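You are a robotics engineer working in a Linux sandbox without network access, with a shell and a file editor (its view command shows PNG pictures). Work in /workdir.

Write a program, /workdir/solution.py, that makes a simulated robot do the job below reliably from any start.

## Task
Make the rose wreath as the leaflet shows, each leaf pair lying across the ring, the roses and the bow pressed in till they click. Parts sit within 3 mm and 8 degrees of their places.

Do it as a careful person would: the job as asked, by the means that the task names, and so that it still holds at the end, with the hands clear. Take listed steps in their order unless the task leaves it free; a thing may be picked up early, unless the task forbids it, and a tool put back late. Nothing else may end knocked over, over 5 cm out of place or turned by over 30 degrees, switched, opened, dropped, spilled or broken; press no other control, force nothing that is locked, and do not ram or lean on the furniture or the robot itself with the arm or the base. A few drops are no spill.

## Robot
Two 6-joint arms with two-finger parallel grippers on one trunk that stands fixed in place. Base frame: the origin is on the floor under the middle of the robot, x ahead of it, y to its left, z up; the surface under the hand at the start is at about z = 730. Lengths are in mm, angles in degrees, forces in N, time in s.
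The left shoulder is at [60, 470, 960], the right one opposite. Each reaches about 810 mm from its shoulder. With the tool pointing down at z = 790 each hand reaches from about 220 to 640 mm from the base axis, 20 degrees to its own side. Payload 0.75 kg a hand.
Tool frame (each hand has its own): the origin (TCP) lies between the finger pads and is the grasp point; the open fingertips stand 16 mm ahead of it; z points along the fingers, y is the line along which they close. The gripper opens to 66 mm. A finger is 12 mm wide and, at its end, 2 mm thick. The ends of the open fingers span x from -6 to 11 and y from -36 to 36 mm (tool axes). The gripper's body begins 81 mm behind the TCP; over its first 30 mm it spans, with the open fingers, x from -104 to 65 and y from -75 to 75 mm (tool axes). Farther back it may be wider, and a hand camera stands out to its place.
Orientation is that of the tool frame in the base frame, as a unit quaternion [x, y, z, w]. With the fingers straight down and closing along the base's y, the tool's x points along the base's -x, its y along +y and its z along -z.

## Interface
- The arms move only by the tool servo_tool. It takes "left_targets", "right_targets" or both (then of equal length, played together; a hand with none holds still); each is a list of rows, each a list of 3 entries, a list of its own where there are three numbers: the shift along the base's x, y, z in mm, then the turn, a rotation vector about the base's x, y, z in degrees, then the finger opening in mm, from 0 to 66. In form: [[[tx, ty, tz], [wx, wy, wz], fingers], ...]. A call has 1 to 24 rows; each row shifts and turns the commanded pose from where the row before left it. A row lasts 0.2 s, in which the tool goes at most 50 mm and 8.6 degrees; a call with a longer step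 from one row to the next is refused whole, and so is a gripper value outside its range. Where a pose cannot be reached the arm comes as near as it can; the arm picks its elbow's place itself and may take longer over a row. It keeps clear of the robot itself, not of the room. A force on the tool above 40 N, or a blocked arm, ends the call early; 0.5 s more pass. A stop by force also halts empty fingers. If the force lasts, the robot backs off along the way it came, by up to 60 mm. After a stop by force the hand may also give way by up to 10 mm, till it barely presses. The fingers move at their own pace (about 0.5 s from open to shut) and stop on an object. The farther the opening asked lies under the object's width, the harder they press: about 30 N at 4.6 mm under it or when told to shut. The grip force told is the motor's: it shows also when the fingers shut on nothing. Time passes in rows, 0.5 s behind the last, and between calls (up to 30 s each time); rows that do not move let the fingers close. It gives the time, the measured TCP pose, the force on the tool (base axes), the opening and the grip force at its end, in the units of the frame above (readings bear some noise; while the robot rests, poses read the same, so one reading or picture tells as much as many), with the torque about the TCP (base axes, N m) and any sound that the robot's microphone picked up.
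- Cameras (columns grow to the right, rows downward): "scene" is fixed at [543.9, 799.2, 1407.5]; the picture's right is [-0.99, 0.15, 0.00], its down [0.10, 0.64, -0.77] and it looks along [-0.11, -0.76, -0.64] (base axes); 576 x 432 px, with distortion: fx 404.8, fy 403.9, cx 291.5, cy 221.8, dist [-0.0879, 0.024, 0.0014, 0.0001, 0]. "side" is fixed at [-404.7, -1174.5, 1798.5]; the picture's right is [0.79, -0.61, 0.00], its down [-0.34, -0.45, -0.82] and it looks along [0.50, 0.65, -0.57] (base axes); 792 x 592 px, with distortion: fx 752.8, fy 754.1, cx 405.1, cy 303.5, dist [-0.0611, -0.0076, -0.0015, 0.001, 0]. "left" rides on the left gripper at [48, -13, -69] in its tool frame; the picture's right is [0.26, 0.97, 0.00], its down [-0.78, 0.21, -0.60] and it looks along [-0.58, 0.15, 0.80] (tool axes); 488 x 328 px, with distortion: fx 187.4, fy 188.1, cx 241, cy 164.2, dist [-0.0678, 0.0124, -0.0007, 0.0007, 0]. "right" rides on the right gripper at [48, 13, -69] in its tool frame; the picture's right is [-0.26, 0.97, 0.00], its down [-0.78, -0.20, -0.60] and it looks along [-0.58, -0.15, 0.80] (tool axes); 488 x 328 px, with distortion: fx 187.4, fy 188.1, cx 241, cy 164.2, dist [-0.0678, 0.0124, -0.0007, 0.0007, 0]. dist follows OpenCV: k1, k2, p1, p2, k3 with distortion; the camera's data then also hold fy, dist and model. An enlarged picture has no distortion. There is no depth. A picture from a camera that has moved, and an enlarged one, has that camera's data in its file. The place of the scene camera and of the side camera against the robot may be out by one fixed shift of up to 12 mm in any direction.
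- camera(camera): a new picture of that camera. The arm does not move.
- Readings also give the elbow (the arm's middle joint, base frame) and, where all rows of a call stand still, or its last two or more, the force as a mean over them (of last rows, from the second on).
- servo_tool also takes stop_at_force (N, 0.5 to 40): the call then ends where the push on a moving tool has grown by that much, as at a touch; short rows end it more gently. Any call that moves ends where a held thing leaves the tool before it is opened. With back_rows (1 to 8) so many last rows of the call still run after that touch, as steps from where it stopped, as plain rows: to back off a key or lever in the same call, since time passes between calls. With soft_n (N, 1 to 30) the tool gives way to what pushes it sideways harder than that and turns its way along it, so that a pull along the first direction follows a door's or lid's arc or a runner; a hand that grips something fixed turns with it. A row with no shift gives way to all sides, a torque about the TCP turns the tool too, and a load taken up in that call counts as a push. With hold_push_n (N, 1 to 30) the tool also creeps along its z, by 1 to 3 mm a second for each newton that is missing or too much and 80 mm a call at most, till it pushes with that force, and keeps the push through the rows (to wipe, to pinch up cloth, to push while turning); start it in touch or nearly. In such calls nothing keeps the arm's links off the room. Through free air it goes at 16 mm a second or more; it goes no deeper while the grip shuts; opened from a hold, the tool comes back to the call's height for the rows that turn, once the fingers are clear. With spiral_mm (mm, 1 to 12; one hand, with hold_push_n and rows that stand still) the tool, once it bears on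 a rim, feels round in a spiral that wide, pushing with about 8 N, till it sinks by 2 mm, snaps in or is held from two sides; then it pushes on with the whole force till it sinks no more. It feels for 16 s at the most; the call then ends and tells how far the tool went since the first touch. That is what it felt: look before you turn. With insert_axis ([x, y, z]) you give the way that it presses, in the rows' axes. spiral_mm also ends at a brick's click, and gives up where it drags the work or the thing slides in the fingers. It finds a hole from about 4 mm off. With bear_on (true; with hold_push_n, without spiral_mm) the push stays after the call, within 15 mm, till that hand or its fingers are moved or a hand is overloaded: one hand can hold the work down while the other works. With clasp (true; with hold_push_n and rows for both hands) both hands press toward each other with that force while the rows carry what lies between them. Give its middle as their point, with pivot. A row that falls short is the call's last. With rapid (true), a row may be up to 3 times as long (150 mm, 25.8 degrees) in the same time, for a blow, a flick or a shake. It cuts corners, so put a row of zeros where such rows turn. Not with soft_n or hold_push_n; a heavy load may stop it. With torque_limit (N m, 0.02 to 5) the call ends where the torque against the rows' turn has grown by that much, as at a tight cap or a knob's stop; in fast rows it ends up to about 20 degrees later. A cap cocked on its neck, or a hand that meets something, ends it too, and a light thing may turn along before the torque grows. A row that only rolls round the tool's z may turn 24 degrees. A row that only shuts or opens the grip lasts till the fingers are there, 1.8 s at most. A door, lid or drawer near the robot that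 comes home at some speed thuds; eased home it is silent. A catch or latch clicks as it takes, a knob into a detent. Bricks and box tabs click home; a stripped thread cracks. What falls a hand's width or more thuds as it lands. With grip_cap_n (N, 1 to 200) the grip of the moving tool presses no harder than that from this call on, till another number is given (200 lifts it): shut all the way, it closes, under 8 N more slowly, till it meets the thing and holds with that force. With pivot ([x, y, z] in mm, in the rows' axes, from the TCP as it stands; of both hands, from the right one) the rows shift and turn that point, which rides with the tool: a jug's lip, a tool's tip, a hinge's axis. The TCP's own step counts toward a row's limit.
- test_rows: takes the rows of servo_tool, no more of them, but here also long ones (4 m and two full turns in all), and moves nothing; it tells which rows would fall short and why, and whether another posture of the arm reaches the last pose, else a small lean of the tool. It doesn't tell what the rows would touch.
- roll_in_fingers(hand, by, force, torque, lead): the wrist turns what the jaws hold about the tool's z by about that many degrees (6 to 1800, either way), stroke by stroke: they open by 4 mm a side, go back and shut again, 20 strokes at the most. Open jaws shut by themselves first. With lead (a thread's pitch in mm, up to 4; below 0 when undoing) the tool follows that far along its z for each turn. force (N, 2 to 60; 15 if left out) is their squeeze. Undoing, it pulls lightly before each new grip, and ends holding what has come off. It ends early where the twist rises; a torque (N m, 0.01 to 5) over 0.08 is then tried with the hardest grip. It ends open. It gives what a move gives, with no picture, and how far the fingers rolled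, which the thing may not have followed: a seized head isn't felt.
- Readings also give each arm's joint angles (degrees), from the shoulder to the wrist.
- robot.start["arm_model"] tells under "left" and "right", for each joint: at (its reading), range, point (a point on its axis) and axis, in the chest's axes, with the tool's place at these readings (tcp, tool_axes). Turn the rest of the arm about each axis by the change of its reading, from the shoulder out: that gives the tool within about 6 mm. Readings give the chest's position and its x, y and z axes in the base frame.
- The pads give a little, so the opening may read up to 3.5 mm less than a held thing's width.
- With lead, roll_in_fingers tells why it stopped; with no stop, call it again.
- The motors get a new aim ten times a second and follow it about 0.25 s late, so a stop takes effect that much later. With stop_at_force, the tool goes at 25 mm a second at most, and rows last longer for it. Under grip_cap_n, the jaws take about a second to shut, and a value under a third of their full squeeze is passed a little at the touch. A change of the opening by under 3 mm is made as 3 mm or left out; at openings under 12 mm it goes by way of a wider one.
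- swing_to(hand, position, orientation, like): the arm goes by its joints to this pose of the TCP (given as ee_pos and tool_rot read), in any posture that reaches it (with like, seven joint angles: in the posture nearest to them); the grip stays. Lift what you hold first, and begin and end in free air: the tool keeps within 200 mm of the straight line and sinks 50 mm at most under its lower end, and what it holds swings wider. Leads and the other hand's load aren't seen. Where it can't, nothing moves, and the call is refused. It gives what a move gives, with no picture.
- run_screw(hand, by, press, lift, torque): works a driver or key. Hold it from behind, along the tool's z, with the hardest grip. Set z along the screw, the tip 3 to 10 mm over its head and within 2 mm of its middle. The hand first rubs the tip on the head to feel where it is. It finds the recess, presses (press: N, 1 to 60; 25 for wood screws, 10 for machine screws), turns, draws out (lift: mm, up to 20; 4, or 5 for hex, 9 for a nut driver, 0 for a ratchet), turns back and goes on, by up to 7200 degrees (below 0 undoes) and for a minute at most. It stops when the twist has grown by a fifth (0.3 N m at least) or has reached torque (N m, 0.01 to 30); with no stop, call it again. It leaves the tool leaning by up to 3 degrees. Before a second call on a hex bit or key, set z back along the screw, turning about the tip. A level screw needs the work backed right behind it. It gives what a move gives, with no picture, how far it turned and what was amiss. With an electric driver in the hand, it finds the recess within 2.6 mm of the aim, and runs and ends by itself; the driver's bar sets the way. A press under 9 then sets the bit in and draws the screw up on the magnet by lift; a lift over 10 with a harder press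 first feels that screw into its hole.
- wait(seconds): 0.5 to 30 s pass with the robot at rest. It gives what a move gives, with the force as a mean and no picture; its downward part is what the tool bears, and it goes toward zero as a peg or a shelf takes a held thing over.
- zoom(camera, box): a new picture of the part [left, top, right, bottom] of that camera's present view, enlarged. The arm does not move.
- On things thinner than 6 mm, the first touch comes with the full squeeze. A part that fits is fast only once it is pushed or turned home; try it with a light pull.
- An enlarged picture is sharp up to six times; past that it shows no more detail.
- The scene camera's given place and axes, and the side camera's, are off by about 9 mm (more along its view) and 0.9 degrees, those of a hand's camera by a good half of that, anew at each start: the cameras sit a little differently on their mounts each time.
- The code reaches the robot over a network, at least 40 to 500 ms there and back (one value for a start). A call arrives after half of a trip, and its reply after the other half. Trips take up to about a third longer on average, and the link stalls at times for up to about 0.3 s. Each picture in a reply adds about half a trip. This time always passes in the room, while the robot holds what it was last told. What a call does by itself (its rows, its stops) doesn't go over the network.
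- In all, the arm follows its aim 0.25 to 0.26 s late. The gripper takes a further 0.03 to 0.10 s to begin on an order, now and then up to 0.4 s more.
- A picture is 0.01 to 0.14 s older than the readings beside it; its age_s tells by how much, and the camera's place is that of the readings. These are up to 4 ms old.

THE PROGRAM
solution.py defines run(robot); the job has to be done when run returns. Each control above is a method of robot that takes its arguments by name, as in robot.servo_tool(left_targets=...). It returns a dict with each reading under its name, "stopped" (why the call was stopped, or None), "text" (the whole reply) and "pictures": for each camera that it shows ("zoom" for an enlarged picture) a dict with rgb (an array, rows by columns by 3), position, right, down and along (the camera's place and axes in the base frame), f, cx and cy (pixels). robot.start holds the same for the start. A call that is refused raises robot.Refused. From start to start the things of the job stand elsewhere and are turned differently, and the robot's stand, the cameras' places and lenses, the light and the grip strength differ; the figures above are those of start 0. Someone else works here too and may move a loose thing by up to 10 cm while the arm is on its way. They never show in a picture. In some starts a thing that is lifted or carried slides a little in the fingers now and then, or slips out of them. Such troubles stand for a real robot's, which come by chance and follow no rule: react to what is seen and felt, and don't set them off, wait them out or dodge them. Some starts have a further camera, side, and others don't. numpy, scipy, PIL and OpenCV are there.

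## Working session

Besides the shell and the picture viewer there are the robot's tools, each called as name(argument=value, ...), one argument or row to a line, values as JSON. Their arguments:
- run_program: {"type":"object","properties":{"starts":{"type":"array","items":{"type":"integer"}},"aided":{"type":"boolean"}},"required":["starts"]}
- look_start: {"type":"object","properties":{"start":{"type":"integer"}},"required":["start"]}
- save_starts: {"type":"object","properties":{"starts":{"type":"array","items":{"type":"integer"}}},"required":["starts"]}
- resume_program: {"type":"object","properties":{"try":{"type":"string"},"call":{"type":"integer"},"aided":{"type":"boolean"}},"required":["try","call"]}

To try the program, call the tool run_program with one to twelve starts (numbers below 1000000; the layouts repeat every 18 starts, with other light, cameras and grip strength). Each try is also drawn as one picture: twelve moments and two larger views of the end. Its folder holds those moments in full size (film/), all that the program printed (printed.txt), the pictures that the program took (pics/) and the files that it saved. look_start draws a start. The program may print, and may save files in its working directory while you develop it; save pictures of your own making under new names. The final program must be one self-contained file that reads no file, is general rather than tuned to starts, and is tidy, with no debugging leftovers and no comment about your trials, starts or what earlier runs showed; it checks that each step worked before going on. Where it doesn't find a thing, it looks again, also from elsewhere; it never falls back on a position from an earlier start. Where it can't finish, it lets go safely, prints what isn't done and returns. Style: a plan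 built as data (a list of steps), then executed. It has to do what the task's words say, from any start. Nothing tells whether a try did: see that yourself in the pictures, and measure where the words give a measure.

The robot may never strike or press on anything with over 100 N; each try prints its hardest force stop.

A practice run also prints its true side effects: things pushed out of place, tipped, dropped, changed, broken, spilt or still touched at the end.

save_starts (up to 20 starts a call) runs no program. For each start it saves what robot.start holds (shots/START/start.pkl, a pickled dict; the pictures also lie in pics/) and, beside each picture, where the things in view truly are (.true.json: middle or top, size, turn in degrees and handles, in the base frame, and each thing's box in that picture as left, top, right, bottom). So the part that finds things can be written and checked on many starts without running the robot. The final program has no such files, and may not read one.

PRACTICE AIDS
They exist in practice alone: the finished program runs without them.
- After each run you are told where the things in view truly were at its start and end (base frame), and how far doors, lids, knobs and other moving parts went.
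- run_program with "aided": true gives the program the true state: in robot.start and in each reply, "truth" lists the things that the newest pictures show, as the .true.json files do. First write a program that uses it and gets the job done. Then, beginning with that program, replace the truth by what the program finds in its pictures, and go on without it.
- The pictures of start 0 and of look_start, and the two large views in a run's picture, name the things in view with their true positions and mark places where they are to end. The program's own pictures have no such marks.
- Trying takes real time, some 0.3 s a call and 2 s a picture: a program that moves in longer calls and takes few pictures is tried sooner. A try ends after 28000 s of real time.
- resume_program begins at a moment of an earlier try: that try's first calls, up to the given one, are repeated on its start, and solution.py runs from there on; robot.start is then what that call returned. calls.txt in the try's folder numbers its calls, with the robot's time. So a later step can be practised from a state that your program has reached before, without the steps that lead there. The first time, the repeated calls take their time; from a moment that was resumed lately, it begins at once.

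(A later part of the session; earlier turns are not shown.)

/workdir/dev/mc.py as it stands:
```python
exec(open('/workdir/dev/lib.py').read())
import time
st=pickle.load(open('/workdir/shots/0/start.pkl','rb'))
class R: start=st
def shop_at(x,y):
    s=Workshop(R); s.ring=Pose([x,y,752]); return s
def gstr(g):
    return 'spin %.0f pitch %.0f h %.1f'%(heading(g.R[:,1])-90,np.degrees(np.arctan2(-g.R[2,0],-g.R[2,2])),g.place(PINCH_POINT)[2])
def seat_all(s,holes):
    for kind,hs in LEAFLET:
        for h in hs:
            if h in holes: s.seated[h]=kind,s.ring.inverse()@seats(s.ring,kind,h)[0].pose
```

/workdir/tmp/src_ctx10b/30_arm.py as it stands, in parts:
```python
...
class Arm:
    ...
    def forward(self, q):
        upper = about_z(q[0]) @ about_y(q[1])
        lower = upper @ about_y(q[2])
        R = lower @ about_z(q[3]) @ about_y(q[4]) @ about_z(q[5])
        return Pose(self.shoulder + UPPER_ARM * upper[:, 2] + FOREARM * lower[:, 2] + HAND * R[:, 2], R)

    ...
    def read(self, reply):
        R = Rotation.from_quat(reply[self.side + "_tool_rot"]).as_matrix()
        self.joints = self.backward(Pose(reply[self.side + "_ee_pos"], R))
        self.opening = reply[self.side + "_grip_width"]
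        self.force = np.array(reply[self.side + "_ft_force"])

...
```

```bash
cd /workdir; for n in 60 61 62 63 68; do echo == $n; grep -E 'setback|SNATCH|TOPPLE|track|stopped: [a-zA-Z]|not done|made|^set' runs/042_start$n/log.txt | awk '/DROPPED/{p=1} p' | cut -c1-190 | uniq | head -48; done
```

```text
== 60
  setback: DROPPED on purpose at [111. -92.]
  #469 track [0. 0. 0.] 0.6
  #491 route 23.00 right hole None spin -105 pitch 102 h 18.2 roll 0 picklean 51 margins 2 26 [361.4 -89.9 741.1] tilt 64 w 33 TOPPLE SNATCH 13.8 at [24.9  7.8 18.2] cva 79
  setback: the leaf pair got away from the closing fingers
  #515 track [0. 0. 0.] 0.6
  setback: neither hand can take the leaf pair as it lies
  #540 track [0. 0. 0.] 0.6
  setback: neither hand can take the leaf pair as it lies
  #577 track [0. 0. 0.] 0.6
  setback: neither hand can take the leaf pair as it lies
  #615 track [0. 0. 0.] 0.6
  setback: neither hand can take the leaf pair as it lies
  #655 track [0. 0. 0.] 0.6
  setback: neither hand can take the leaf pair as it lies
  #693 track [0. 0. 0.] 0.6
  setback: neither hand can take the leaf pair as it lies
  #730 track [0. 0. 0.] 0.6
  setback: neither hand can take the leaf pair as it lies
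  #768 track [0. 0. 0.] 0.6
  setback: neither hand can take the leaf pair as it lies
  #808 track [0. 0. 0.] 0.6
  setback: neither hand can take the leaf pair as it lies
  #847 track [0. 0. 0.] 0.6
  setback: neither hand can take the leaf pair as it lies
  #884 track [0. 0. 0.] 0.6
  setback: neither hand can take the leaf pair as it lies
  #922 track [0. 0. 0.] 0.6
not done: set leaf pair 7 of 7; check the wreath after the leaf pair; set pink rose 1 of 4; set pink rose 2 of 4; set pink rose 3 of 4; set pink rose 4 of 4; set red rose 1 of 2; set red ros
== 61
  setback: DROPPED on purpose at [140.  76.]
  #510 track [0. 0. 0.] 0.1
  #531 route 13.43 left hole None spin -153 pitch -4 h 21.3 roll 0 picklean 34 margins 7 9 [362.9 -95.8 749. ] tilt 49 w 9 TOPPLE SNATCH 9.7 at [14.5  9.3 21.3] cva 20
  #554 TOPPLED g 1.7
  #561 route 6.07 left hole None spin 60 pitch -90 h 4.0 roll 0 picklean 43 margins 14 13 [373.5 -66.  746.2] tilt 60 w 6 TOPPLE 
  #581 TOPPLED g 2.3
set pink rose 1 of 4
set pink rose 2 of 4
set pink rose 3 of 4
set pink rose 4 of 4
  setback: DROPPED on purpose at [  90. -123.]
  #869 track [0. 0. 0.] -0.3
  #889 route 1.72 right hole None spin 8 pitch -26 h 32.9 roll 0 picklean 28 margins 12 25 [385.1 -88.4 738.6] tilt 27 w 44 TOPPLE SNATCH 0.6 at [ 0.1 -0.9 32.9] cva -76
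  #906 TOPPLED g 30.2
set red rose 1 of 2
  setback: DROPPED on purpose at [122. 104.]
  #996 track [0. 0. 0.] -0.3
  #1017 route 14.57 left hole None spin -112 pitch 41 h 37.4 roll 0 picklean 15 margins 3 18 [361.4 -85.6 738.6] tilt 25 w 34 TOPPLE SNATCH 7.0 at [-4.4  8.2 37.4] cva 66
  setback: the red rose got away from the closing fingers
  #1043 track [0. 0. 0.] -0.3
  #1064 route 5.77 left hole None spin -80 pitch 24 h 21.8 roll 0 picklean 28 margins 5 12 [373.5 -62.7 739.1] tilt 52 w 39 TOPPLE SNATCH 0.5 at [ 1.6  0.3 21.8] cva 0
  #1085 TOPPLED g 20.2
set red rose 2 of 2
  setback: DROPPED on purpose at [142.  27.]
  #1219 track [0. 0. 0.] -0.3
  #1240 route 9.91 left hole None spin -223 pitch 60 h 32.4 roll 0 picklean 42 margins 1 16 [353.6 -82.8 739. ] tilt 44 w 34 TOPPLE SNATCH 2.3 at [ 4.3  0.9 32.4] cva 21
  #1258 TOPPLED g 20.8
set bow 1 of 1
  setback: DROPPED on purpose at [111. -79.]
  #1339 track [0. 0. 0.] -0.3
  #1360 route 14.80 right hole None spin 12 pitch -34 h 36.3 roll 0 picklean 34 margins 5 33 [377.5 -92.4 746.8] tilt 51 w 27 TOPPLE SNATCH 7.3 at [27.7 -2.7 36.3] cva -20
  #1378 TOPPLED g 0.0
  setback: there is no bow where one was expected
  #1394 track [0. 0. 0.] -0.3
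  setback: neither hand can take the bow as it lies
  #1426 track [0. 0. 0.] -0.3
  setback: neither hand can take the bow as it lies
  #1458 track [0. 0. 0.] -0.3
  setback: neither hand can take the bow as it lies
  #1504 track [0. 0. 0.] -0.3
  setback: neither hand can take the bow as it lies
  #1550 track [0. 0. 0.] -0.3
  setback: neither hand can take the bow as it lies
  #1596 track [0. 0. 0.] -0.3
  setback: neither hand can take the bow as it lies
  #1642 track [0. 0. 0.] -0.3
  setback: neither hand can take the bow as it lies
  #1688 track [0. 0. 0.] -0.3
== 62
  setback: DROPPED on purpose at [142.  24.]
  #361 track [0. 0. 0.] 0.7
  #382 route 12.43 left hole None spin -160 pitch 123 h 19.5 roll 0 picklean 38 margins 4 17 [ 337.4 -111.3  768.1] tilt 75 w 12 TOPPLE SNATCH 5.7 at [23.2  5.9 19.5] cva -23
   # 398 stopped: stopped in row 1 (left hand): the held thing left the tool; the commanded pose is now the measured one | 
  #400 TOPPLED g 0.3
set pink rose 1 of 4
set pink rose 2 of 4
set pink rose 3 of 4
set pink rose 4 of 4
  setback: DROPPED on purpose at [144.  24.]
  #679 track [0. 0. 0.] 0.4
  #698 route 18.89 right hole None spin -72 pitch 49 h 32.6 roll 0 picklean 51 margins 1 31 [ 318.1 -106.3  740.9] tilt 58 w 28 TOPPLE SNATCH 7.0 at [ 5.6  8.9 32.6] cva 1
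  #717 TOPPLED g 14.9
set red rose 1 of 2
  setback: DROPPED on purpose at [136.  87.]
  #805 track [0. 0. 0.] 0.4
set red rose 2 of 2
  setback: DROPPED on purpose at [113. -81.]
  #914 track [0. 0. 0.] 0.4
  #934 route 11.27 right hole None spin -68 pitch 38 h 36.3 roll 0 picklean 34 margins 17 34 [ 313.5 -113.1  739.1] tilt 48 w 31 TOPPLE SNATCH 7.7 at [ 5.6  8.2 36.3] cva -13
   # 947 stopped: stopped in row 4 (right hand): the held thing left the tool; the commanded pose is now the measured one | 
  #954 TOPPLED g 0.0
  setback: there is no red rose where one was expected
  #971 track [0. 0. 0.] 0.4
  #992 route 7.11 right hole None spin -130 pitch 33 h 35.5 roll 0 picklean 28 margins 10 34 [ 314.8 -114.6  738.9] tilt 42 w 33 TOPPLE SNATCH 4.1 at [ 6.8 -1.4 35.5] cva -19
   # 1005 stopped: stopped in row 5 (right hand): the held thing left the tool; the commanded pose is now the measured one | 
  #1012 TOPPLED g 0.0
  setback: there is no red rose where one was expected
  #1029 track [0. 0. 0.] 0.4
  #1047 route 11.46 right hole None spin -97 pitch 144 h 13.9 roll 0 picklean 38 margins 11 12 [ 338.7 -153.4  755.3] tilt 82 w 37 TOPPLE SNATCH 2.3 at [11.4 -1.4 13.9] cva 24
   # 1057 stopped: stopped in row 7 (right hand): the held thing left the tool; the commanded pose is now the measured one | 
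  setback: the red rose got away from the closing fingers
  #1072 track [0. 0. 0.] 0.4
  #1093 route 11.79 right hole None spin 63 pitch -136 h 13.7 roll 0 picklean 42 margins 7 27 [ 337.9 -153.9  757.6] tilt 85 w 37 TOPPLE SNATCH 2.8 at [ 9.8 -4.9 13.7] cva 41
   # 1105 stopped: stopped in row 1 (right hand): the held thing left the tool; the commanded pose is now the measured one | 
  setback: the red rose got away from the closing fingers
  #1120 track [0. 0. 0.] 0.4
  #1141 route 12.30 right hole None spin -123 pitch 134 h 13.0 roll 0 picklean 42 margins 8 24 [ 337.2 -153.7  754.1] tilt 79 w 35 TOPPLE SNATCH 3.2 at [ 9.  -5.9 13. ] cva 51
   # 1150 stopped: stopped in row 4 (right hand): the held thing left the tool; the commanded pose is now the measured one | 
  setback: the red rose got away from the closing fingers
  #1169 track [0. 0. 0.] 0.4
  setback: no loose red rose is to be seen
  #1220 track [0. 0. 0.] 0.4
   # 1221 stopped: stopped in row 6 (left hand): the arm was blocked; the commanded pose is now the measured one | stops so far: 1
  setback: the left arm did not get there: stopped in row 6 (left hand): the arm was blocked; the commanded pose is now the measured one
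  setback: no loose red rose is to be seen
  #1254 track [0. 0. 0.] 0.4
  setback: no loose red rose is to be seen
== 63
  setback: DROPPED on purpose at [140.  33.]
  #374 track [0. 0. 0.] 0.5
set pink rose 1 of 4
set pink rose 2 of 4
set pink rose 3 of 4
set pink rose 4 of 4
  setback: DROPPED on purpose at [133. -53.]
  #628 track [0. 0. 0.] -0.5
  #648 route 9.89 right hole None spin -253 pitch 41 h 21.1 roll 0 picklean 34 margins 4 23 [ 334.4 -140.4  747.5] tilt 68 w 37 TOPPLE SNATCH 3.5 at [ 6.7 -2.  21.1] cva 3
  #665 TOPPLED g 18.5
set red rose 1 of 2
  setback: DROPPED on purpose at [137. -31.]
  #749 track [0. 0. 0.] -0.5
  #768 route 7.81 right hole None spin -148 pitch 103 h 24.7 roll 0 picklean 34 margins 7 19 [ 338.9 -137.4  739.3] tilt 55 w 43 TOPPLE SNATCH 3.0 at [ 5.4  2.5 24.7] cva 90
   # 778 stopped: stopped in row 1 (right hand): the held thing left the tool; the commanded pose is now the measured one | 
  #787 TOPPLED g 0.0
  setback: there is no red rose where one was expected
  #804 track [0. 0. 0.] -0.5
set red rose 2 of 2
  setback: no loose red rose is to be seen
  #904 track [0. 0. 0.] -0.5
  setback: no loose red rose is to be seen
  #942 track [0. 0. 0.] -0.5
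  setback: no loose red rose is to be seen
  #981 track [0. 0. 0.] -0.5
  setback: no loose red rose is to be seen
  #1019 track [0. 0. 0.] -0.5
  setback: no loose red rose is to be seen
  #1058 track [0. 0. 0.] -0.5
  setback: no loose red rose is to be seen
  #1096 track [0. 0. 0.] -0.5
  setback: no loose red rose is to be seen
  #1135 track [0. 0. 0.] -0.5
  setback: no loose red rose is to be seen
  #1173 track [0. 0. 0.] -0.5
  setback: no loose red rose is to be seen
  #1212 track [0. 0. 0.] -0.5
  setback: no loose red rose is to be seen
  #1250 track [0. 0. 0.] -0.5
  setback: no loose red rose is to be seen
  #1289 track [0. 0. 0.] -0.5
  setback: no loose red rose is to be seen
  #1327 track [0. 0. 0.] -0.5
not done: set red rose 2 of 2; set bow 1 of 1; check the wreath after the bow; take the hands clear
== 68
  setback: DROPPED on purpose at [115. 104.]
  #492 track [0. 0. 0.] 0.7
set leaf pair 7 of 7
set pink rose 1 of 4
set pink rose 2 of 4
set pink rose 3 of 4
set pink rose 4 of 4
  setback: DROPPED on purpose at [136.  19.]
  #910 track [0. 0. 0.] -0.7
  setback: neither hand can take the pink rose as it lies
  #942 track [0. 0. 0.] -0.7
  setback: there is no pink rose where one was expected
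  #975 track [0. 0. 0.] -0.7
  setback: there is no pink rose where one was expected
  #1008 track [0. 0. 0.] -0.7
  setback: neither hand can take the pink rose as it lies
  #1054 track [0. 0. 0.] -0.7
  setback: there is no pink rose where one was expected
  #1100 track [0. 0. 0.] -0.7
  setback: there is no pink rose where one was expected
  #1146 track [0. 0. 0.] -0.7
  setback: neither hand can take the pink rose as it lies
  #1192 track [0. 0. 0.] -0.7
  setback: there is no pink rose where one was expected
  #1238 track [0. 0. 0.] -0.7
  setback: there is no pink rose where one was expected
  #1284 track [0. 0. 0.] -0.7
  setback: neither hand can take the pink rose as it lies
  #1330 track [0. 0. 0.] -0.7
  setback: there is no pink rose where one was expected
  #1376 track [0. 0. 0.] -0.7
  setback: there is no pink rose where one was expected
  #1422 track [0. 0. 0.] -0.7
not done: set pink rose 4 of 4; set red rose 1 of 2; set red rose 2 of 2; set bow 1 of 1; check the wreath after the bow; take the hands clear
```

View /workdir/runs/042_start62/film.png

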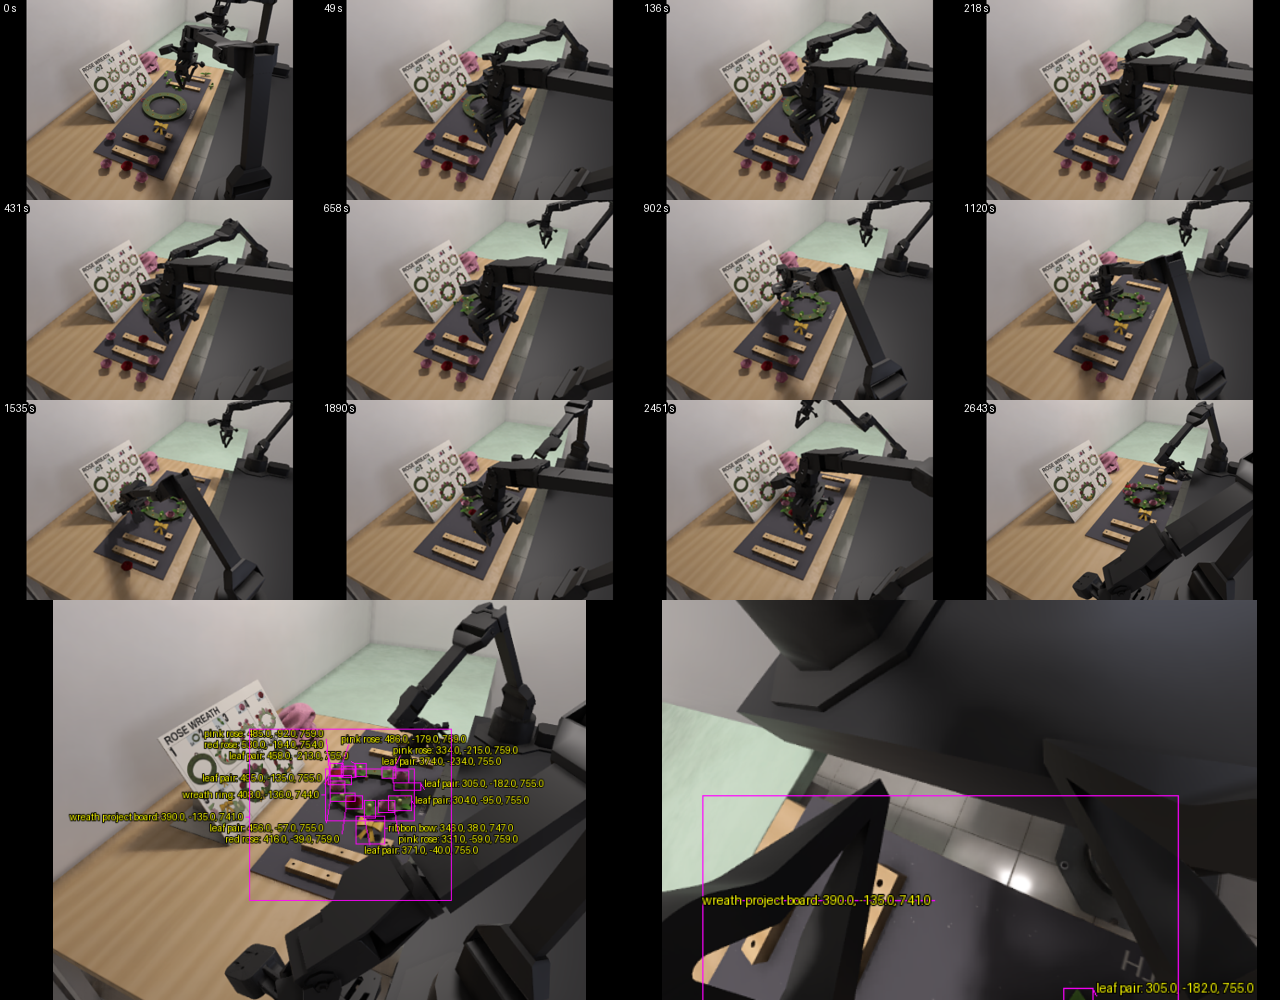

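```bash
cd /workdir; sed -n '/#1169 track/,$p' runs/042_start62/log.txt | cut -c1-260 | head -90; ls runs/042_start62/film; sed -n '1215,1228p;1440,1525p' runs/042_start62/calls.txt | tr '\n' ';' | cut -c1-2500
```

```text
  #1169 track [0. 0. 0.] 0.4
  #1191 survey [('bow', [410.0, 173.0], 0.85)]
  #1208 survey [('pink', [586.0, -73.0], 0.16), ('pink', [699.0, -363.0], 4.84), ('bow', [408.0, 173.0], 0.77)]
  setback: no loose red rose is to be seen
  #1220 track [0. 0. 0.] 0.4
   # 1221 stopped: stopped in row 6 (left hand): the arm was blocked; the commanded pose is now the measured one | stops so far: 1
  #1221 move stopped left stopped in row 6 (left hand): the arm was blocked; the commanded pose is now the measured one
  setback: the left arm did not get there: stopped in row 6 (left hand): the arm was blocked; the commanded pose is now the measured one
   # 1222 stopped:  | stops so far: 1
   # 1223 stopped:  | stops so far: 1
   # 1224 stopped:  | stops so far: 1
   # 1225 stopped:  | stops so far: 1
   # 1226 stopped:  | stops so far: 1
   # 1228 stopped:  | stops so far: 1
   # 1229 stopped:  | stops so far: 1
   # 1231 stopped:  | stops so far: 1
   # 1232 stopped:  | stops so far: 1
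   # 1234 stopped:  | stops so far: 1
   # 1235 stopped:  | stops so far: 1
   # 1236 stopped:  | stops so far: 1
   # 1238 stopped:  | stops so far: 1
   # 1240 stopped:  | stops so far: 1
   # 1242 stopped:  | stops so far: 1
  #1242 survey [('bow', [411.0, 173.0], 0.94)]
  setback: no loose red rose is to be seen
   # 1243 stopped:  | stops so far: 1
   # 1244 stopped:  | stops so far: 1
   # 1245 stopped:  | stops so far: 1
   # 1247 stopped:  | stops so far: 1
   # 1249 stopped:  | stops so far: 1
   # 1251 stopped:  | stops so far: 1
   # 1253 stopped:  | stops so far: 1
  #1254 track [0. 0. 0.] 0.4
   # 1255 stopped:  | stops so far: 1
   # 1256 stopped:  | stops so far: 1
   # 1257 stopped:  | stops so far: 1
   # 1258 stopped:  | stops so far: 1
   # 1260 stopped:  | stops so far: 1
   # 1262 stopped:  | stops so far: 1
   # 1264 stopped:  | stops so far: 1
   # 1265 stopped:  | stops so far: 1
   # 1267 stopped:  | stops so far: 1
   # 1269 stopped:  | stops so far: 1
   # 1271 stopped:  | stops so far: 1
  #1271 survey [('bow', [410.0, 172.0], 0.86)]
   # 1272 stopped:  | stops so far: 1
   # 1273 stopped:  | stops so far: 1
   # 1275 stopped:  | stops so far: 1
   # 1277 stopped:  | stops so far: 1
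   # 1279 stopped:  | stops so far: 1
   # 1280 stopped:  | stops so far: 1
   # 1282 stopped:  | stops so far: 1
   # 1284 stopped:  | stops so far: 1
  #1285 survey [('bow', [408.0, 174.0], 0.91)]
  setback: no loose red rose is to be seen
   # 1286 stopped:  | stops so far: 1
   # 1287 stopped:  | stops so far: 1
   # 1289 stopped:  | stops so far: 1
   # 1291 stopped:  | stops so far: 1
   # 1293 stopped:  | stops so far: 1
   # 1295 stopped:  | stops so far: 1
  #1296 track [0. 0. 0.] 0.4
   # 1297 stopped:  | stops so far: 1
   # 1298 stopped:  | stops so far: 1
   # 1299 stopped:  | stops so far: 1
   # 1301 stopped:  | stops so far: 1
   # 1303 stopped:  | stops so far: 1
   # 1305 stopped:  | stops so far: 1
   # 1306 stopped:  | stops so far: 1
   # 1308 stopped:  | stops so far: 1
   # 1310 stopped:  | stops so far: 1
   # 1312 stopped:  | stops so far: 1
  #1312 survey [('pink', [666.0, -343.0], 0.68), ('bow', [410.0, 171.0], 0.71)]
   # 1313 stopped:  | stops so far: 1
   # 1314 stopped:  | stops so far: 1
   # 1316 stopped:  | stops so far: 1
   # 1318 stopped:  | stops so far: 1
   # 1320 stopped:  | stops so far: 1
   # 1321 stopped:  | stops so far: 1
   # 1323 stopped:  | stops so far: 1
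   # 1325 stopped:  | stops so far: 1
   # 1327 stopped:  | stops so far: 1
  #1327 survey [('red ', [599.0, -30.0], 0.25), ('bow', [410.0, 173.0], 0.94)]
   # 1328 stopped:  | stops so far: 1
   # 1329 stopped:  | stops so far: 1
   # 1331 stopped:  | stops so far: 1
   # 1332 stopped:  | stops so far: 1
  #1333 recognise 0.00 tip [556.8 -72.3 710. ] c [557.7 -72.3 729.5] yaw 0.0 tilt 0.0 TRUE leaf [525.2 -73.5 755. ] yaw 124.0 tilt 0
  setback: there is no red rose where one was expected
   # 1334 stopped:  | stops so far: 1
00_0s.png
01_49s.png
02_136s.png
03_218s.png
04_431s.png
05_658s.png
06_902s.png
07_1120s.png
08_1535s.png
09_1890s.png
10_2451s.png
11_2643s.png
1215 2257.0 s servo_tool;1216 2257.2 s zoom;1217 2259.2 s servo_tool;1218 2259.4 s zoom;1219 2261.1 s servo_tool;1220 2261.3 s zoom;1221 2263.2 s servo_tool;1222 2266.1 s servo_tool;1223 2267.0 s servo_tool;1224 2268.7 s servo_tool;1225 2270.4 s servo_tool;1226 2271.3 s servo_tool;1227 2271.5 s zoom;1228 2272.4 s servo_tool;1440 2537.9 s servo_tool;1441 2541.0 s servo_tool;1442 2541.2 s zoom;1443 2543.0 s servo_tool;1444 2543.2 s zoom;1445 2545.3 s servo_tool;1446 2545.6 s zoom;1447 2547.4 s servo_tool;1448 2547.6 s zoom;1449 2549.8 s servo_tool;1450 2550.0 s zoom;1451 2553.8 s servo_tool;1452 2554.9 s servo_tool;1453 2556.1 s servo_tool;1454 2556.3 s zoom;1455 2557.3 s servo_tool;1456 2557.4 s zoom;1457 2558.7 s servo_tool;1458 2558.8 s zoom;1459 2559.8 s servo_tool;1460 2563.1 s servo_tool;1461 2563.3 s zoom;1462 2565.7 s servo_tool;1463 2565.9 s zoom;1464 2567.7 s servo_tool;1465 2567.8 s zoom;1466 2570.4 s servo_tool;1467 2571.6 s servo_tool;1468 2573.9 s servo_tool;1469 2574.1 s zoom;1470 2575.7 s servo_tool;1471 2577.6 s servo_tool;1472 2577.8 s zoom;1473 2578.7 s servo_tool;1474 2579.6 s servo_tool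;1475 2579.8 s zoom;1476 2580.7 s servo_tool;1477 2582.6 s servo_tool;1478 2585.6 s servo_tool;1479 2585.8 s zoom;1480 2588.2 s servo_tool;1481 2588.3 s zoom;1482 2590.3 s servo_tool;1483 2590.5 s zoom;1484 2592.8 s servo_tool;1485 2593.9 s servo_tool;1486 2595.0 s servo_tool;1487 2595.1 s zoom;1488 2596.1 s servo_tool;1489 2596.2 s zoom;1490 2600.0 s servo_tool;1491 2602.4 s servo_tool;1492 2602.6 s zoom;1493 2603.6 s servo_tool;1494 2603.7 s zoom;1495 2605.6 s servo_tool;1496 2605.8 s zoom;1497 2607.8 s servo_tool;1498 2607.9 s zoom;1499 2609.1 s servo_tool;1500 2609.2 s zoom;1501 2612.4 s servo_tool;1502 2614.9 s servo_tool;1503 2615.8 s servo_tool;1504 2618.3 s servo_tool;1505 2618.5 s zoom;1506 2619.4 s servo_tool;1507 2620.3 s servo_tool;1508 2620.6 s zoom;1509 2621.5 s servo_tool;1510 2622.4 s servo_tool;1511 2622.6 s zoom;1512 2624.4 s servo_tool;1513 2625.3 s servo_tool;1514 2628.4 s servo_tool;1515 2628.7 s zoom;1516 2630.8 s servo_tool;1517 2631.0 s zoom;1518 2632.7 s servo_tool;1519 2632.9 s zoom;1520 2637.5 s servo_tool;1521 2641.5 s servo_tool;1522 2642.4 s servo_tool;
```

```bash
cd /workdir; grep -v "stopped:  |" runs/042_start62/log.txt | sed -n '/#1333 recog/,$p' | cut -c1-260 | head -70; cat > dev/x12.py <<'E'
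import pickle,numpy as np
np.set_printoptions(suppress=True,linewidth=200,precision=0)
exec(open('/workdir/dev/mc.py').read())
s=shop_at(469,0); A={a.side:a for a in s.arms}
M=pickle.load(open('/workdir/runs/042_start62/moves.pkl','rb'))
for m in M:
    if 1212<=m['n']<=1224 or m['n']>1498:
        a=A[m['side']]; print(m['n'],m['side'],'from',m['before'][1].round(),'goal',m['goal'].round(),'got',m['joints'].round(),'p',a.forward(m['joints']).p.round(),'F',m['force'].round(),(m['stopped'] or '')[:40])
E
python3 dev/x12.py
```

```text
  #1333 recognise 0.00 tip [556.8 -72.3 710. ] c [557.7 -72.3 729.5] yaw 0.0 tilt 0.0 TRUE leaf [525.2 -73.5 755. ] yaw 124.0 tilt 0
  setback: there is no red rose where one was expected
  #1345 track [0. 0. 0.] 0.4
  #1361 survey [('red ', [596.0, -36.0], 0.2), ('bow', [410.0, 172.0], 0.82)]
  #1375 survey [('pink', [718.0, -293.0], 0.15), ('red ', [596.0, -31.0], 0.2), ('bow', [412.0, 172.0], 0.96)]
   # 1376 stopped: stopped in row 2 (right hand): the arm was blocked; the commanded pose is now the measured one | stops so far: 2
  #1376 move stopped right stopped in row 2 (right hand): the arm was blocked; the commanded pose is now the measured one
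  setback: the right arm did not get there: stopped in row 2 (right hand): the arm was blocked; the commanded pose is now the measured one
  #1388 track [0. 0. 0.] 0.4
  #1405 survey [('pink', [589.0, -49.0], 0.13), ('pink', [694.0, -328.0], 2.29), ('bow', [410.0, 171.0], 0.72)]
   # 1410 stopped: stopped in row 9 (right hand): the arm was blocked; the commanded pose is now the measured one | stops so far: 3
  #1410 move stopped right stopped in row 9 (right hand): the arm was blocked; the commanded pose is now the measured one
  a view is left out: the right arm did not get there: stopped in row 9 (right hand): the arm was blocked; the commanded pose is now the measured one
  #1421 survey [('pink', [699.0, -362.0], 4.3), ('red ', [592.0, -69.0], 0.23), ('bow', [411.0, 173.0], 0.95)]
  #1427 recognise 0.63 tip [595.3 -58.8 785. ] c [589.7 -58.9 766.3] yaw -136.2 tilt 165.1 TRUE red  [596.2 -54.5 754. ] yaw -70.0 tilt 166
  #1427 route 13.02 right hole None spin 42 pitch -144 h 26.4 roll 0 picklean 28 margins 5 32 [ 344.  -118.9  776. ] tilt 140 w 41 TOPPLE SNATCH 0.7 at [ 0.9 -1.  26.4] cva -89
  setback: the right hand stays 135 mm off its aim
  #1450 track [0. 0. 0.] 0.4
  #1466 survey [('red ', [593.0, -53.0], 0.41), ('bow', [410.0, 173.0], 0.85)]
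  #1483 survey [('red ', [592.0, -43.0], 0.28), ('bow', [411.0, 173.0], 1.0)]
  #1489 recognise 0.00 tip [ 543.7 -100.6  710. ] c [ 544.5 -100.6  729.5] yaw 0.0 tilt 0.0 TRUE leaf [525.2 -73.5 755. ] yaw 124.0 tilt 0
  setback: there is no red rose where one was expected
  #1500 track [0. 0. 0.] 0.4
  #1520 survey [('leaf', [305.0, -179.0], 0.83), ('leaf', [299.0, -88.0], 1.2), ('leaf', [359.0, -11.0], 0.27), ('leaf', [418.0, -216.0], 2.82), ('leaf', [467.0, -34.0], 0.13), ('pink', [337.0, -224.0], 1.2), ('pink', [332.0, -64.0], 1.2), ('pink', [429.0, -20
not done: set red rose 2 of 2; set bow 1 of 1; check the wreath after the bow; take the hands clear
END calls 1522 robot time 2642.4 real 1891 cpu 198
1213 left from [-56.  39.  48.   7.  83. -35.] goal [-53.  51.  27.   5.  91. -30.] got [-54.  52.  25.   5.  92. -29.] p [ 410.   18. 1020.] F [-11.  19.  -7.] 
1215 left from [-54.  53.  24.   5.  93. -29.] goal [-66.  29.  63.   7.  78. -40.] got [-67.  26.  66.   7.  75. -40.] p [ 271.   42. 1030.] F [ 4. -5.  2.] 
1217 left from [-66.  26.  66.   7.  76. -40.] goal [-52.  20.  76.   6.  73. -33.] got [-53.  19.  77.   6.  72. -34.] p [ 343.  132. 1022.] F [ 3. -4.  1.] 
1219 left from [-52.  19.  76.   6.  73. -34.] goal [-67.  50.  33.  12.  82. -40.] got [-63.  45.  40.  10.  81. -39.] p [ 347.  -17. 1010.] F [-2.  5. -1.] 
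1221 left from [-63.  45.  40.  11.  81. -39.] goal [-17. -12. 117.  -3.  76.   2.] got [-59.  32.  57.   6.  81. -23.] p [ 330.   56. 1029.] F [-7.  3. -2.] stopped in row 6 (left hand): the arm wa
1222 left from [-59.  32.  57.   6.  81. -23.] goal [-17. -12. 117.  -3.  76.   2.] got [-19.  -8. 112.  -2.  75.   0.] p [296. 381. 992.] F [ 3. -2.  1.] 
1224 right from [ 53.  19.  68.   5.  44. 117.] goal [ 19. -13. 119.  -1.  75.  -1.] got [ 48.  28.  44.   8.  78. 123.] p [ 393.  -57. 1150.] F [-5. -4. -5.] 
1499 left from [-48.  25.  65.   5.  78. -28.] goal [-67.  50.  33.  12.  82. -40.] got [-53.  28.  63.   6.  77. -32.] p [ 369.   93. 1035.] F [-4.  4. -2.] 
1501 left from [-53.  28.  62.   6.  77. -32.] goal [-17. -12. 117.  -3.  76.   2.] got [ -9.  38.  34.   8. 108.  16.] p [ 529.  421. 1098.] F [ 0. -1. -0.] 
1502 right from [ 57.  72.  25.  24. 104.  22.] goal [ 19. -13. 119.  -1.  75.  -1.] got [ 45.  46. 100.  28.  69.  15.] p [ 203. -204.  771.] F [7. 9. 5.] 
1503 right from [ 45.  46. 100.  28.  69.  15.] goal [ 45.  36. 100.  27.  78.  20.] got [ 45.  46. 100.  28.  69.  15.] p [ 203. -204.  771.] F [ 7. 10.  5.] 
1504 right from [ 45.  46. 100.  28.  69.  15.] goal [50. 53. 29. -8. 91. 49.] got [45. 53. 89.  9. 92.  6.] p [ 229. -258.  794.] F [ 7.  2. 22.] 
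1506 right from [45. 53. 89.  9. 93.  6.] goal [45. 46. 90.  9. 99.  7.] got [45. 53. 89.  9. 92.  6.] p [ 229. -258.  794.] F [ 7.  2. 20.] 
1507 right from [45. 53. 89.  9. 92.  6.] goal [55. 43. 45. -1. 92. 54.] got [45. 53. 88.  8. 93.  6.] p [ 230. -259.  796.] F [ 6.  1. 18.] 
1509 right from [45. 53. 88.  8. 94.  6.] goal [45. 46. 89.  8. 99.  7.] got [45. 53. 89.  8. 93.  5.] p [ 229. -260.  796.] F [13.  8. 12.] 
1510 right from [45. 53. 89.  8. 93.  5.] goal [67. 30. 67. -1. 84. 67.] got [45. 53. 89.  8. 94.  5.] p [ 228. -260.  797.] F [ 5.  1. 19.] 
1512 right from [45. 53. 88.  8. 94.  5.] goal [ 45.  47.  89.   8. 100.   6.] got [ 46.  49.  89.   6. 102.  12.] p [ 225. -269.  839.] F [ 0. -0. -2.] 
1513 right from [ 46.  49.  89.   6. 102.  12.] goal [ 19. -13. 119.  -1.  75.  -1.] got [ 47.  45.  91.   9. 104.  14.] p [ 210. -268.  860.] F [ 2.  2. -2.] 
1514 left from [ -9.  38.  34.   8. 108.  16.] goal [-48.  53.  30.   5.  91. -48.] got [-51.  17.  85.  -7.  78. -51.] p [283. 157. 995.] F [ 2. -4.  1.] 
1516 left from [-51.  17.  85.  -7.  78. -51.] goal [-53.  43.  46.  -3.  93. -53.] got [-57.  30.  77.  -2.  73. -58.] p [292.  97. 938.] F [-1.  4. -1.] 
1518 left from [-57.  30.  77.  -2.  73. -58.] goal [-65.  29.  68.  -3.  84. -66.] got [-68.  22.  78.  -3.  80. -69.] p [205.  88. 995.] F [ 3. -5.  0.] 
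1520 left from [-68.  22.  78.  -3.  81. -69.] goal [-17. -12. 117.  -3.  76.   2.] got [ -9.  54.   6.  10. 120.  14.] p [ 565.  420. 1092.] F [-4.  1. -2.] 
1521 left from [ -9.  54.   6.  10. 120.  14.] goal [-17. -12. 117.  -3.  76.   2.] got [ 42.  -6. 128.   3.  63.  51.] p [204. 616. 907.] F [ 2. -1.  1.] 
1522 right from [ 47.  45.  91.   9. 104.  14.] goal [ 19. -13. 119.  -1.  75.  -1.] got [ 47.  45.  92.   9. 104.  15.] p [ 207. -267.  862.] F [ 0.  2. -1.] 
```

View /workdir/runs/042_start62/film/11_2643s.png

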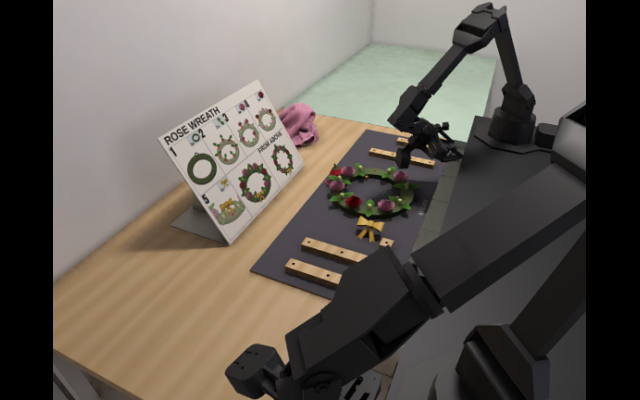

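```bash
cd /workdir; cat > dev/x12.py <<'E'
import pickle,numpy as np,glob
exec(open('/workdir/dev/mc.py').read())
np.set_printoptions(suppress=True,linewidth=200,precision=0)
s=shop_at(469,0); A={a.side:a for a in s.arms}
for f in sorted(glob.glob('/workdir/runs/0[34]*/moves.pkl')):
    M=pickle.load(open(f,'rb')); bad=[i for i,m in enumerate(M) if np.abs(m['goal']-m['joints']).max()>6 and not m['stopped']]
    if bad: print(f[14:-10],len(M),len(bad),[(M[i]['n'],M[i]['side'][0],int(np.abs(M[i]['goal']-M[i]['joints']).max())) for i in bad[:7]])
M=pickle.load(open('/workdir/runs/042_start62/moves.pkl','rb'))
for m in M:
    if 1150<=m['n']<=1212:
        a=A[m['side']]; print(m['n'],m['side'],'goal',m['goal'].round(),'miss',(m['joints']-m['goal']).round(),'lead',(m['command']-m['goal']).round(),'p',a.forward(m['joints']).p.round(),(m['stopped'] or '')[:40])
E
python3 dev/x12.py
```

```text
030_start0 82 4 [(26, 'r', 6), (60, 'l', 6), (98, 'l', 6), (124, 'r', 6)]
030_start1 100 3 [(33, 'r', 6), (57, 'l', 8), (60, 'l', 6)]
030_start3 86 4 [(57, 'l', 6), (60, 'l', 7), (99, 'l', 8), (118, 'l', 8)]
031_start10 540 5 [(26, 'r', 7), (30, 'r', 6), (50, 'l', 6), (128, 'r', 8), (690, 'r', 7)]
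031_start12 516 3 [(17, 'r', 6), (547, 'l', 7), (550, 'l', 9)]
031_start4 573 7 [(44, 'l', 9), (47, 'l', 9), (111, 'r', 6), (124, 'r', 6), (125, 'r', 7), (382, 'l', 7), (436, 'l', 7)]
031_start5 481 2 [(17, 'r', 9), (601, 'r', 6)]
031_start6 1145 21 [(173, 'l', 6), (218, 'r', 7), (235, 'r', 8), (918, 'r', 11), (934, 'r', 8), (1169, 'r', 12), (1170, 'r', 6)]
031_start8 747 3 [(60, 'l', 6), (144, 'l', 6), (377, 'r', 6)]
032_start0 1789 3 [(26, 'r', 6), (30, 'r', 6), (700, 'l', 11)]
032_start11 717 7 [(60, 'l', 6), (1055, 'r', 6), (1106, 'r', 6), (1139, 'r', 6), (1148, 'r', 6), (1176, 'r', 6), (1246, 'r', 6)]
032_start13 1524 6 [(30, 'r', 6), (60, 'l', 6), (164, 'r', 8), (180, 'r', 7), (213, 'r', 6), (369, 'l', 7)]
032_start14 1782 3 [(17, 'r', 8), (57, 'l', 6), (502, 'l', 6)]
032_start3 1741 8 [(57, 'l', 6), (60, 'l', 7), (241, 'r', 7), (557, 'l', 6), (579, 'l', 7), (635, 'l', 8), (648, 'l', 7)]
032_start9 3001 390 [(26, 'r', 8), (30, 'r', 10), (60, 'l', 6), (918, 'r', 8), (920, 'r', 7), (935, 'r', 7), (950, 'r', 6)]
033_start18 614 11 [(26, 'r', 6), (30, 'r', 8), (496, 'l', 8), (512, 'l', 8), (514, 'r', 6), (581, 'l', 8), (584, 'l', 10)]
033_start21 472 11 [(26, 'r', 6), (57, 'l', 6), (60, 'l', 8), (101, 'l', 8), (120, 'l', 7), (129, 'r', 6), (250, 'l', 6)]
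033_start26 501 6 [(26, 'r', 6), (60, 'l', 6), (137, 'l', 6), (212, 'l', 6), (307, 'l', 8), (323, 'l', 7)]
033_start27 539 4 [(665, 'l', 10), (683, 'l', 14), (812, 'r', 7), (828, 'r', 7)]
033_start29 570 3 [(527, 'r', 8), (833, 'r', 6), (848, 'r', 7)]
033_start31 449 5 [(26, 'r', 6), (175, 'r', 8), (194, 'l', 6), (351, 'r', 6), (372, 'r', 6)]
033_start32 511 1 [(17, 'r', 6)]
033_start35 566 11 [(26, 'r', 6), (102, 'l', 7), (203, 'r', 6), (226, 'l', 8), (228, 'l', 6), (305, 'r', 6), (361, 'r', 7)]
034_start0 355 3 [(26, 'r', 7), (30, 'r', 6), (60, 'l', 7)]
034_start1 370 9 [(57, 'l', 9), (60, 'l', 9), (129, 'l', 6), (189, 'l', 8), (205, 'l', 7), (363, 'l', 6), (377, 'l', 7)]
034_start2 358 1 [(131, 'r', 6)]
034_start4 386 4 [(44, 'l', 6), (47, 'l', 7), (287, 'r', 7), (380, 'l', 6)]
034_start6 354 2 [(17, 'r', 7), (20, 'r', 6)]
035_start0 328 2 [(26, 'r', 7), (30, 'r', 6)]
035_start1 348 7 [(57, 'l', 7), (60, 'l', 7), (126, 'l', 6), (354, 'l', 6), (371, 'l', 7), (426, 'l', 7), (440, 'l', 6)]
035_start4 471 5 [(44, 'l', 7), (47, 'l', 8), (160, 'l', 6), (531, 'l', 6), (544, 'l', 9)]
036_start0 1444 7 [(26, 'r', 6), (60, 'l', 6), (142, 'l', 6), (154, 'l', 6), (1765, 'l', 6), (1820, 'l', 7), (1878, 'l', 7)]
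036_start11 1442 8 [(26, 'r', 6), (95, 'r', 6), (1043, 'r', 6), (1818, 'r', 6), (1834, 'r', 6), (1900, 'l', 7), (1911, 'l', 8)]
036_start13 761 9 [(60, 'l', 6), (165, 'r', 6), (180, 'r', 6), (183, 'l', 7), (196, 'l', 6), (198, 'r', 6), (493, 'l', 6)]
036_start14 1397 4 [(17, 'r', 7), (1121, 'r', 7), (1313, 'r', 7), (1314, 'r', 6)]
036_start2 1533 67 [(231, 'r', 7), (1390, 'l', 8), (1393, 'l', 6), (1533, 'r', 8), (1535, 'r', 8), (1542, 'r', 6), (1604, 'r', 6)]
036_start3 1352 17 [(57, 'l', 6), (60, 'l', 7), (99, 'l', 7), (112, 'l', 7), (261, 'l', 6), (274, 'l', 6), (368, 'r', 8)]
036_start9 1149 16 [(26, 'r', 7), (30, 'r', 9), (60, 'l', 6), (739, 'r', 6), (743, 'r', 34), (745, 'r', 27), (747, 'r', 18)]
037_start0 28 2 [(26, 'r', 6), (74, 'l', 7)]
037_start13 28 3 [(26, 'r', 6), (30, 'r', 6), (74, 'l', 6)]
037_start14 27 1 [(17, 'r', 7)]
037_start21 28 2 [(26, 'r', 6), (74, 'l', 7)]
037_start26 28 2 [(30, 'r', 6), (74, 'l', 7)]
037_start3 28 2 [(71, 'l', 6), (74, 'l', 7)]
037_start32 27 1 [(17, 'r', 7)]
037_start9 28 3 [(26, 'r', 8), (30, 'r', 10), (74, 'l', 6)]
038_start11 606 1 [(60, 'l', 6)]
038_start13 740 30 [(26, 'r', 6), (30, 'r', 7), (60, 'l', 6), (575, 'l', 7), (625, 'l', 8), (627, 'l', 7), (663, 'l', 8)]
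038_start14 621 1 [(17, 'r', 7)]
038_start3 360 6 [(57, 'l', 6), (60, 'l', 7), (408, 'l', 8), (475, 'l', 6), (482, 'l', 6), (507, 'r', 7)]
039_start41 496 9 [(17, 'r', 8), (20, 'r', 6), (335, 'r', 8), (356, 'r', 11), (359, 'r', 6), (684, 'r', 9), (696, 'r', 9)]
039_start43 564 8 [(120, 'r', 6), (135, 'r', 11), (138, 'l', 6), (154, 'l', 7), (514, 'l', 6), (568, 'l', 6), (584, 'l', 7)]
039_start44 530 15 [(136, 'l', 6), (151, 'l', 6), (321, 'l', 7), (700, 'l', 7), (708, 'l', 11), (710, 'l', 12), (735, 'l', 10)]
039_start46 561 5 [(26, 'r', 6), (30, 'r', 8), (44, 'l', 6), (196, 'r', 6), (594, 'r', 6)]
039_start48 575 1 [(604, 'l', 6)]
039_start49 506 7 [(97, 'r', 6), (100, 'l', 6), (206, 'r', 7), (256, 'r', 7), (403, 'r', 6), (509, 'l', 9), (802, 'l', 6)]
039_start51 505 4 [(41, 'l', 7), (44, 'l', 7), (50, 'l', 7), (810, 'r', 6)]
039_start52 527 4 [(57, 'l', 6), (192, 'l', 7), (211, 'l', 7), (726, 'l', 6)]
039_start53 490 6 [(60, 'l', 7), (161, 'r', 7), (327, 'l', 7), (395, 'l', 7), (535, 'l', 6), (634, 'l', 6)]
039_start58 546 3 [(505, 'l', 6), (517, 'l', 7), (794, 'l', 6)]
040_start41 59 2 [(17, 'r', 9), (20, 'r', 6)]
040_start44 58 1 [(60, 'l', 6)]
040_start46 73 3 [(26, 'r', 6), (30, 'r', 8), (44, 'l', 6)]
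040_start49 95 1 [(97, 'r', 6)]
040_start51 56 3 [(41, 'l', 8), (44, 'l', 8), (50, 'l', 6)]
040_start52 55 3 [(57, 'l', 6), (96, 'l', 6), (114, 'l', 7)]
042_start60 560 8 [(17, 'r', 14), (20, 'r', 13), (54, 'l', 6), (172, 'l', 8), (184, 'l', 7), (308, 'l', 7), (462, 'l', 10)]
042_start61 1143 8 [(17, 'r', 6), (54, 'l', 6), (137, 'r', 7), (156, 'l', 6), (855, 'l', 11), (856, 'l', 10), (858, 'l', 7)]
042_start62 891 132 [(30, 'r', 6), (60, 'l', 6), (334, 'l', 6), (469, 'l', 8), (523, 'l', 9), (549, 'l', 14), (560, 'l', 6)]
042_start63 757 7 [(60, 'l', 6), (267, 'l', 6), (279, 'l', 7), (614, 'l', 6), (789, 'r', 6), (842, 'r', 9), (858, 'r', 8)]
042_start64 902 10 [(30, 'r', 6), (135, 'r', 9), (483, 'r', 7), (1136, 'l', 7), (1146, 'l', 6), (1149, 'l', 6), (1170, 'l', 6)]
042_start67 742 15 [(101, 'l', 9), (114, 'l', 8), (788, 'l', 8), (789, 'l', 6), (796, 'l', 6), (876, 'l', 7), (891, 'l', 8)]
042_start68 848 36 [(17, 'r', 6), (20, 'r', 6), (304, 'r', 19), (306, 'r', 19), (321, 'r', 7), (334, 'r', 6), (361, 'r', 6)]
042_start69 1175 15 [(50, 'l', 9), (53, 'l', 8), (1394, 'r', 9), (1453, 'r', 7), (1469, 'r', 17), (1470, 'r', 11), (1502, 'r', 9)]
1153 right goal [  36.   59.   70.    2.    3. -138.] miss [  0.  -0.   3. 178.   0. 182.] lead [ 0. -2.  4. -0. -7.  0.] p [581. -95. 796.] 
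1157 right goal [  36.   53.   74.   -2.    6. -134.] miss [  0.   1.  -1.   6.   0. 140.] lead [   0.   -1.    2. -157.   -7. -151.] p [571. -99. 820.] 
1159 right goal [ 19. -13. 119.  -1.  75.  -1.] miss [  15.   61.  -40. -166.  -74.  177.] lead [  -0.   -3.    2. -163.   -7. -291.] p [ 581. -117.  875.] 
1160 left goal [-59.  37.  50.   6.  82. -35.] miss [ 1.  2. -1.  1.  0.  2.] lead [ 1.  1.  2.  1. -2.  0.] p [ 361.   35. 1012.] 
1162 left goal [-53.  51.  27.   5.  91. -30.] miss [-0.  2. -4.  0.  2. -0.] lead [ 0. -2.  4.  0. -2. -1.] p [ 420.   21. 1024.] 
1164 left goal [-66.  29.  63.   7.  78. -40.] miss [ 0. -4.  5.  0. -3. -0.] lead [-0. -6.  9.  0. -4. -2.] p [ 276.   53. 1025.] 
1166 left goal [-52.  20.  76.   6.  73. -33.] miss [-0. -1.  1. -1. -1. -0.] lead [ 0. -2.  4. -0. -2. -1.] p [ 343.  134. 1024.] 
1168 left goal [-67.  50.  33.  12.  82. -40.] miss [ 0.  2. -2. -0.  1.  1.] lead [-0. -0.  3.  1. -2. -1.] p [ 326.  -57. 1000.] 
1170 left goal [-17. -12. 117.  -3.  76.   2.] miss [-1. -4.  4. -1. -1. -2.] lead [-0. -4.  7.  0. -3. -2.] p [255. 395. 981.] 
1172 right goal [ 19. -13. 119.  -1.  75.  -1.] miss [  15.   60.  -38. -173.  -72. -174.] lead [ -16.  -63.   41.    2.   65. -467.] p [ 579. -121.  874.] 
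1174 right goal [ 33.  54.  25.  -1. 101.  33.] miss [   2.   -3.   53. -170.  -83. -208.] lead [ -30. -121.   78.  175.  137. -293.] p [ 605. -103.  894.] 
1178 right goal [42. 27. 70. -1. 83. 42.] miss [  22.   -3.   15. -172.  -79.  -81.] lead [ -32. -120.   26.  345.  220.  -85.] p [ 330.   71. 1087.] 
1181 right goal [56. 11. 91. -1. 78. 56.] miss [   7.   13.   -7. -173.  -74.  -95.] lead [ -54. -117.   12.  520.  299.   -7.] p [ 329.   71. 1086.] 
1184 right goal [ 19. -13. 119.  -1.  75.  -1.] miss [  45.   38.  -34. -174.  -71.  -37.] lead [ -61. -131.   19.  695.  373.   86.] p [ 329.   70. 1087.] 
1185 left goal [-31.  55.  24.  -3. 102. -31.] miss [-0.  4. -4.  1.  1. -0.] lead [ 0.  1.  2.  1. -2. -1.] p [528. 182. 977.] 
1187 left goal [-40.  28.  70.  -3.  84. -41.] miss [-0. -3.  4.  0. -2.  0.] lead [ 0. -4.  8.  0. -4. -1.] p [378. 191. 989.] 
1189 left goal [-54.  11.  92.  -3.  78. -55.] miss [-0. -1.  1.  0. -0. -0.] lead [ 0. -2.  4. -0. -2. -1.] p [257. 185. 992.] 
1191 left goal [-17. -12. 117.  -3.  76.   2.] miss [-0. -1.  0. -2.  0.  0.] lead [ 1. -1.  3. -1. -2.  0.] p [267. 390. 984.] 
1192 right goal [ 19. -13. 119.  -1.  75.  -1.] miss [  45.   38.  -34. -171.  -71.  -40.] lead [-106. -169.   53.  869.  444.  123.] p [ 329.   70. 1088.] 
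1193 right goal [13. 44. 43. -1. 93. 13.] miss [  51.  -20.   41. -145.  -93.  -79.] lead [-150. -205.   86. 1040.  515.  163.] p [ 323.   72. 1082.] 
1196 right goal [17. 18. 83. -1. 79. 17.] miss [ 37.   0. -11.   5. -41.  99.] lead [-201. -187.   46. 1008.  608.   58.] p [ 377.  -19. 1127.] 
1199 right goal [ 25.  -5. 108.  -1.  77.  25.] miss [ 28.  23. -37.   5. -36.  91.] lead [-238. -187.   58. 1003.  648.  -41.] p [ 376.  -21. 1130.] 
1202 right goal [ 19. -13. 119.  -1.  75.  -1.] miss [ 35.  32. -49.   5. -33. 118.] lead [-266. -210.   95.  998.  683. -132.] p [ 377.  -22. 1135.] 
1203 left goal [-11.  46.  40.  -3.  95. -12.] miss [ 0.  1. -0.  1. -0.  0.] lead [ 1.  1.  2.  2. -2. -1.] p [568. 363. 982.] 
1205 left goal [-15.  19.  82.  -3.  80. -16.] miss [-0. -1.  1.  0. -1. -0.] lead [ 0. -2.  4.  1. -2. -1.] p [430. 358. 995.] 
1207 left goal [-23.  -4. 108.  -3.  77. -23.] miss [ 0. -1.  0.  0. -0. -0.] lead [ 1. -1.  3.  1. -2. -0.] p [302. 360. 994.] 
1210 right goal [ 19. -13. 119.  -1.  75.  -1.] miss [ 34.  32. -51.   5. -31. 118.] lead [-301. -242.  144.  993.  716. -249.] p [ 381.  -23. 1137.] 
1211 left goal [-59.  37.  50.   6.  82. -35.] miss [ 3.  2. -1.  1.  1.  0.] lead [ 0.  0.  3.  1. -2. -0.] p [ 373.   45. 1014.] 
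```

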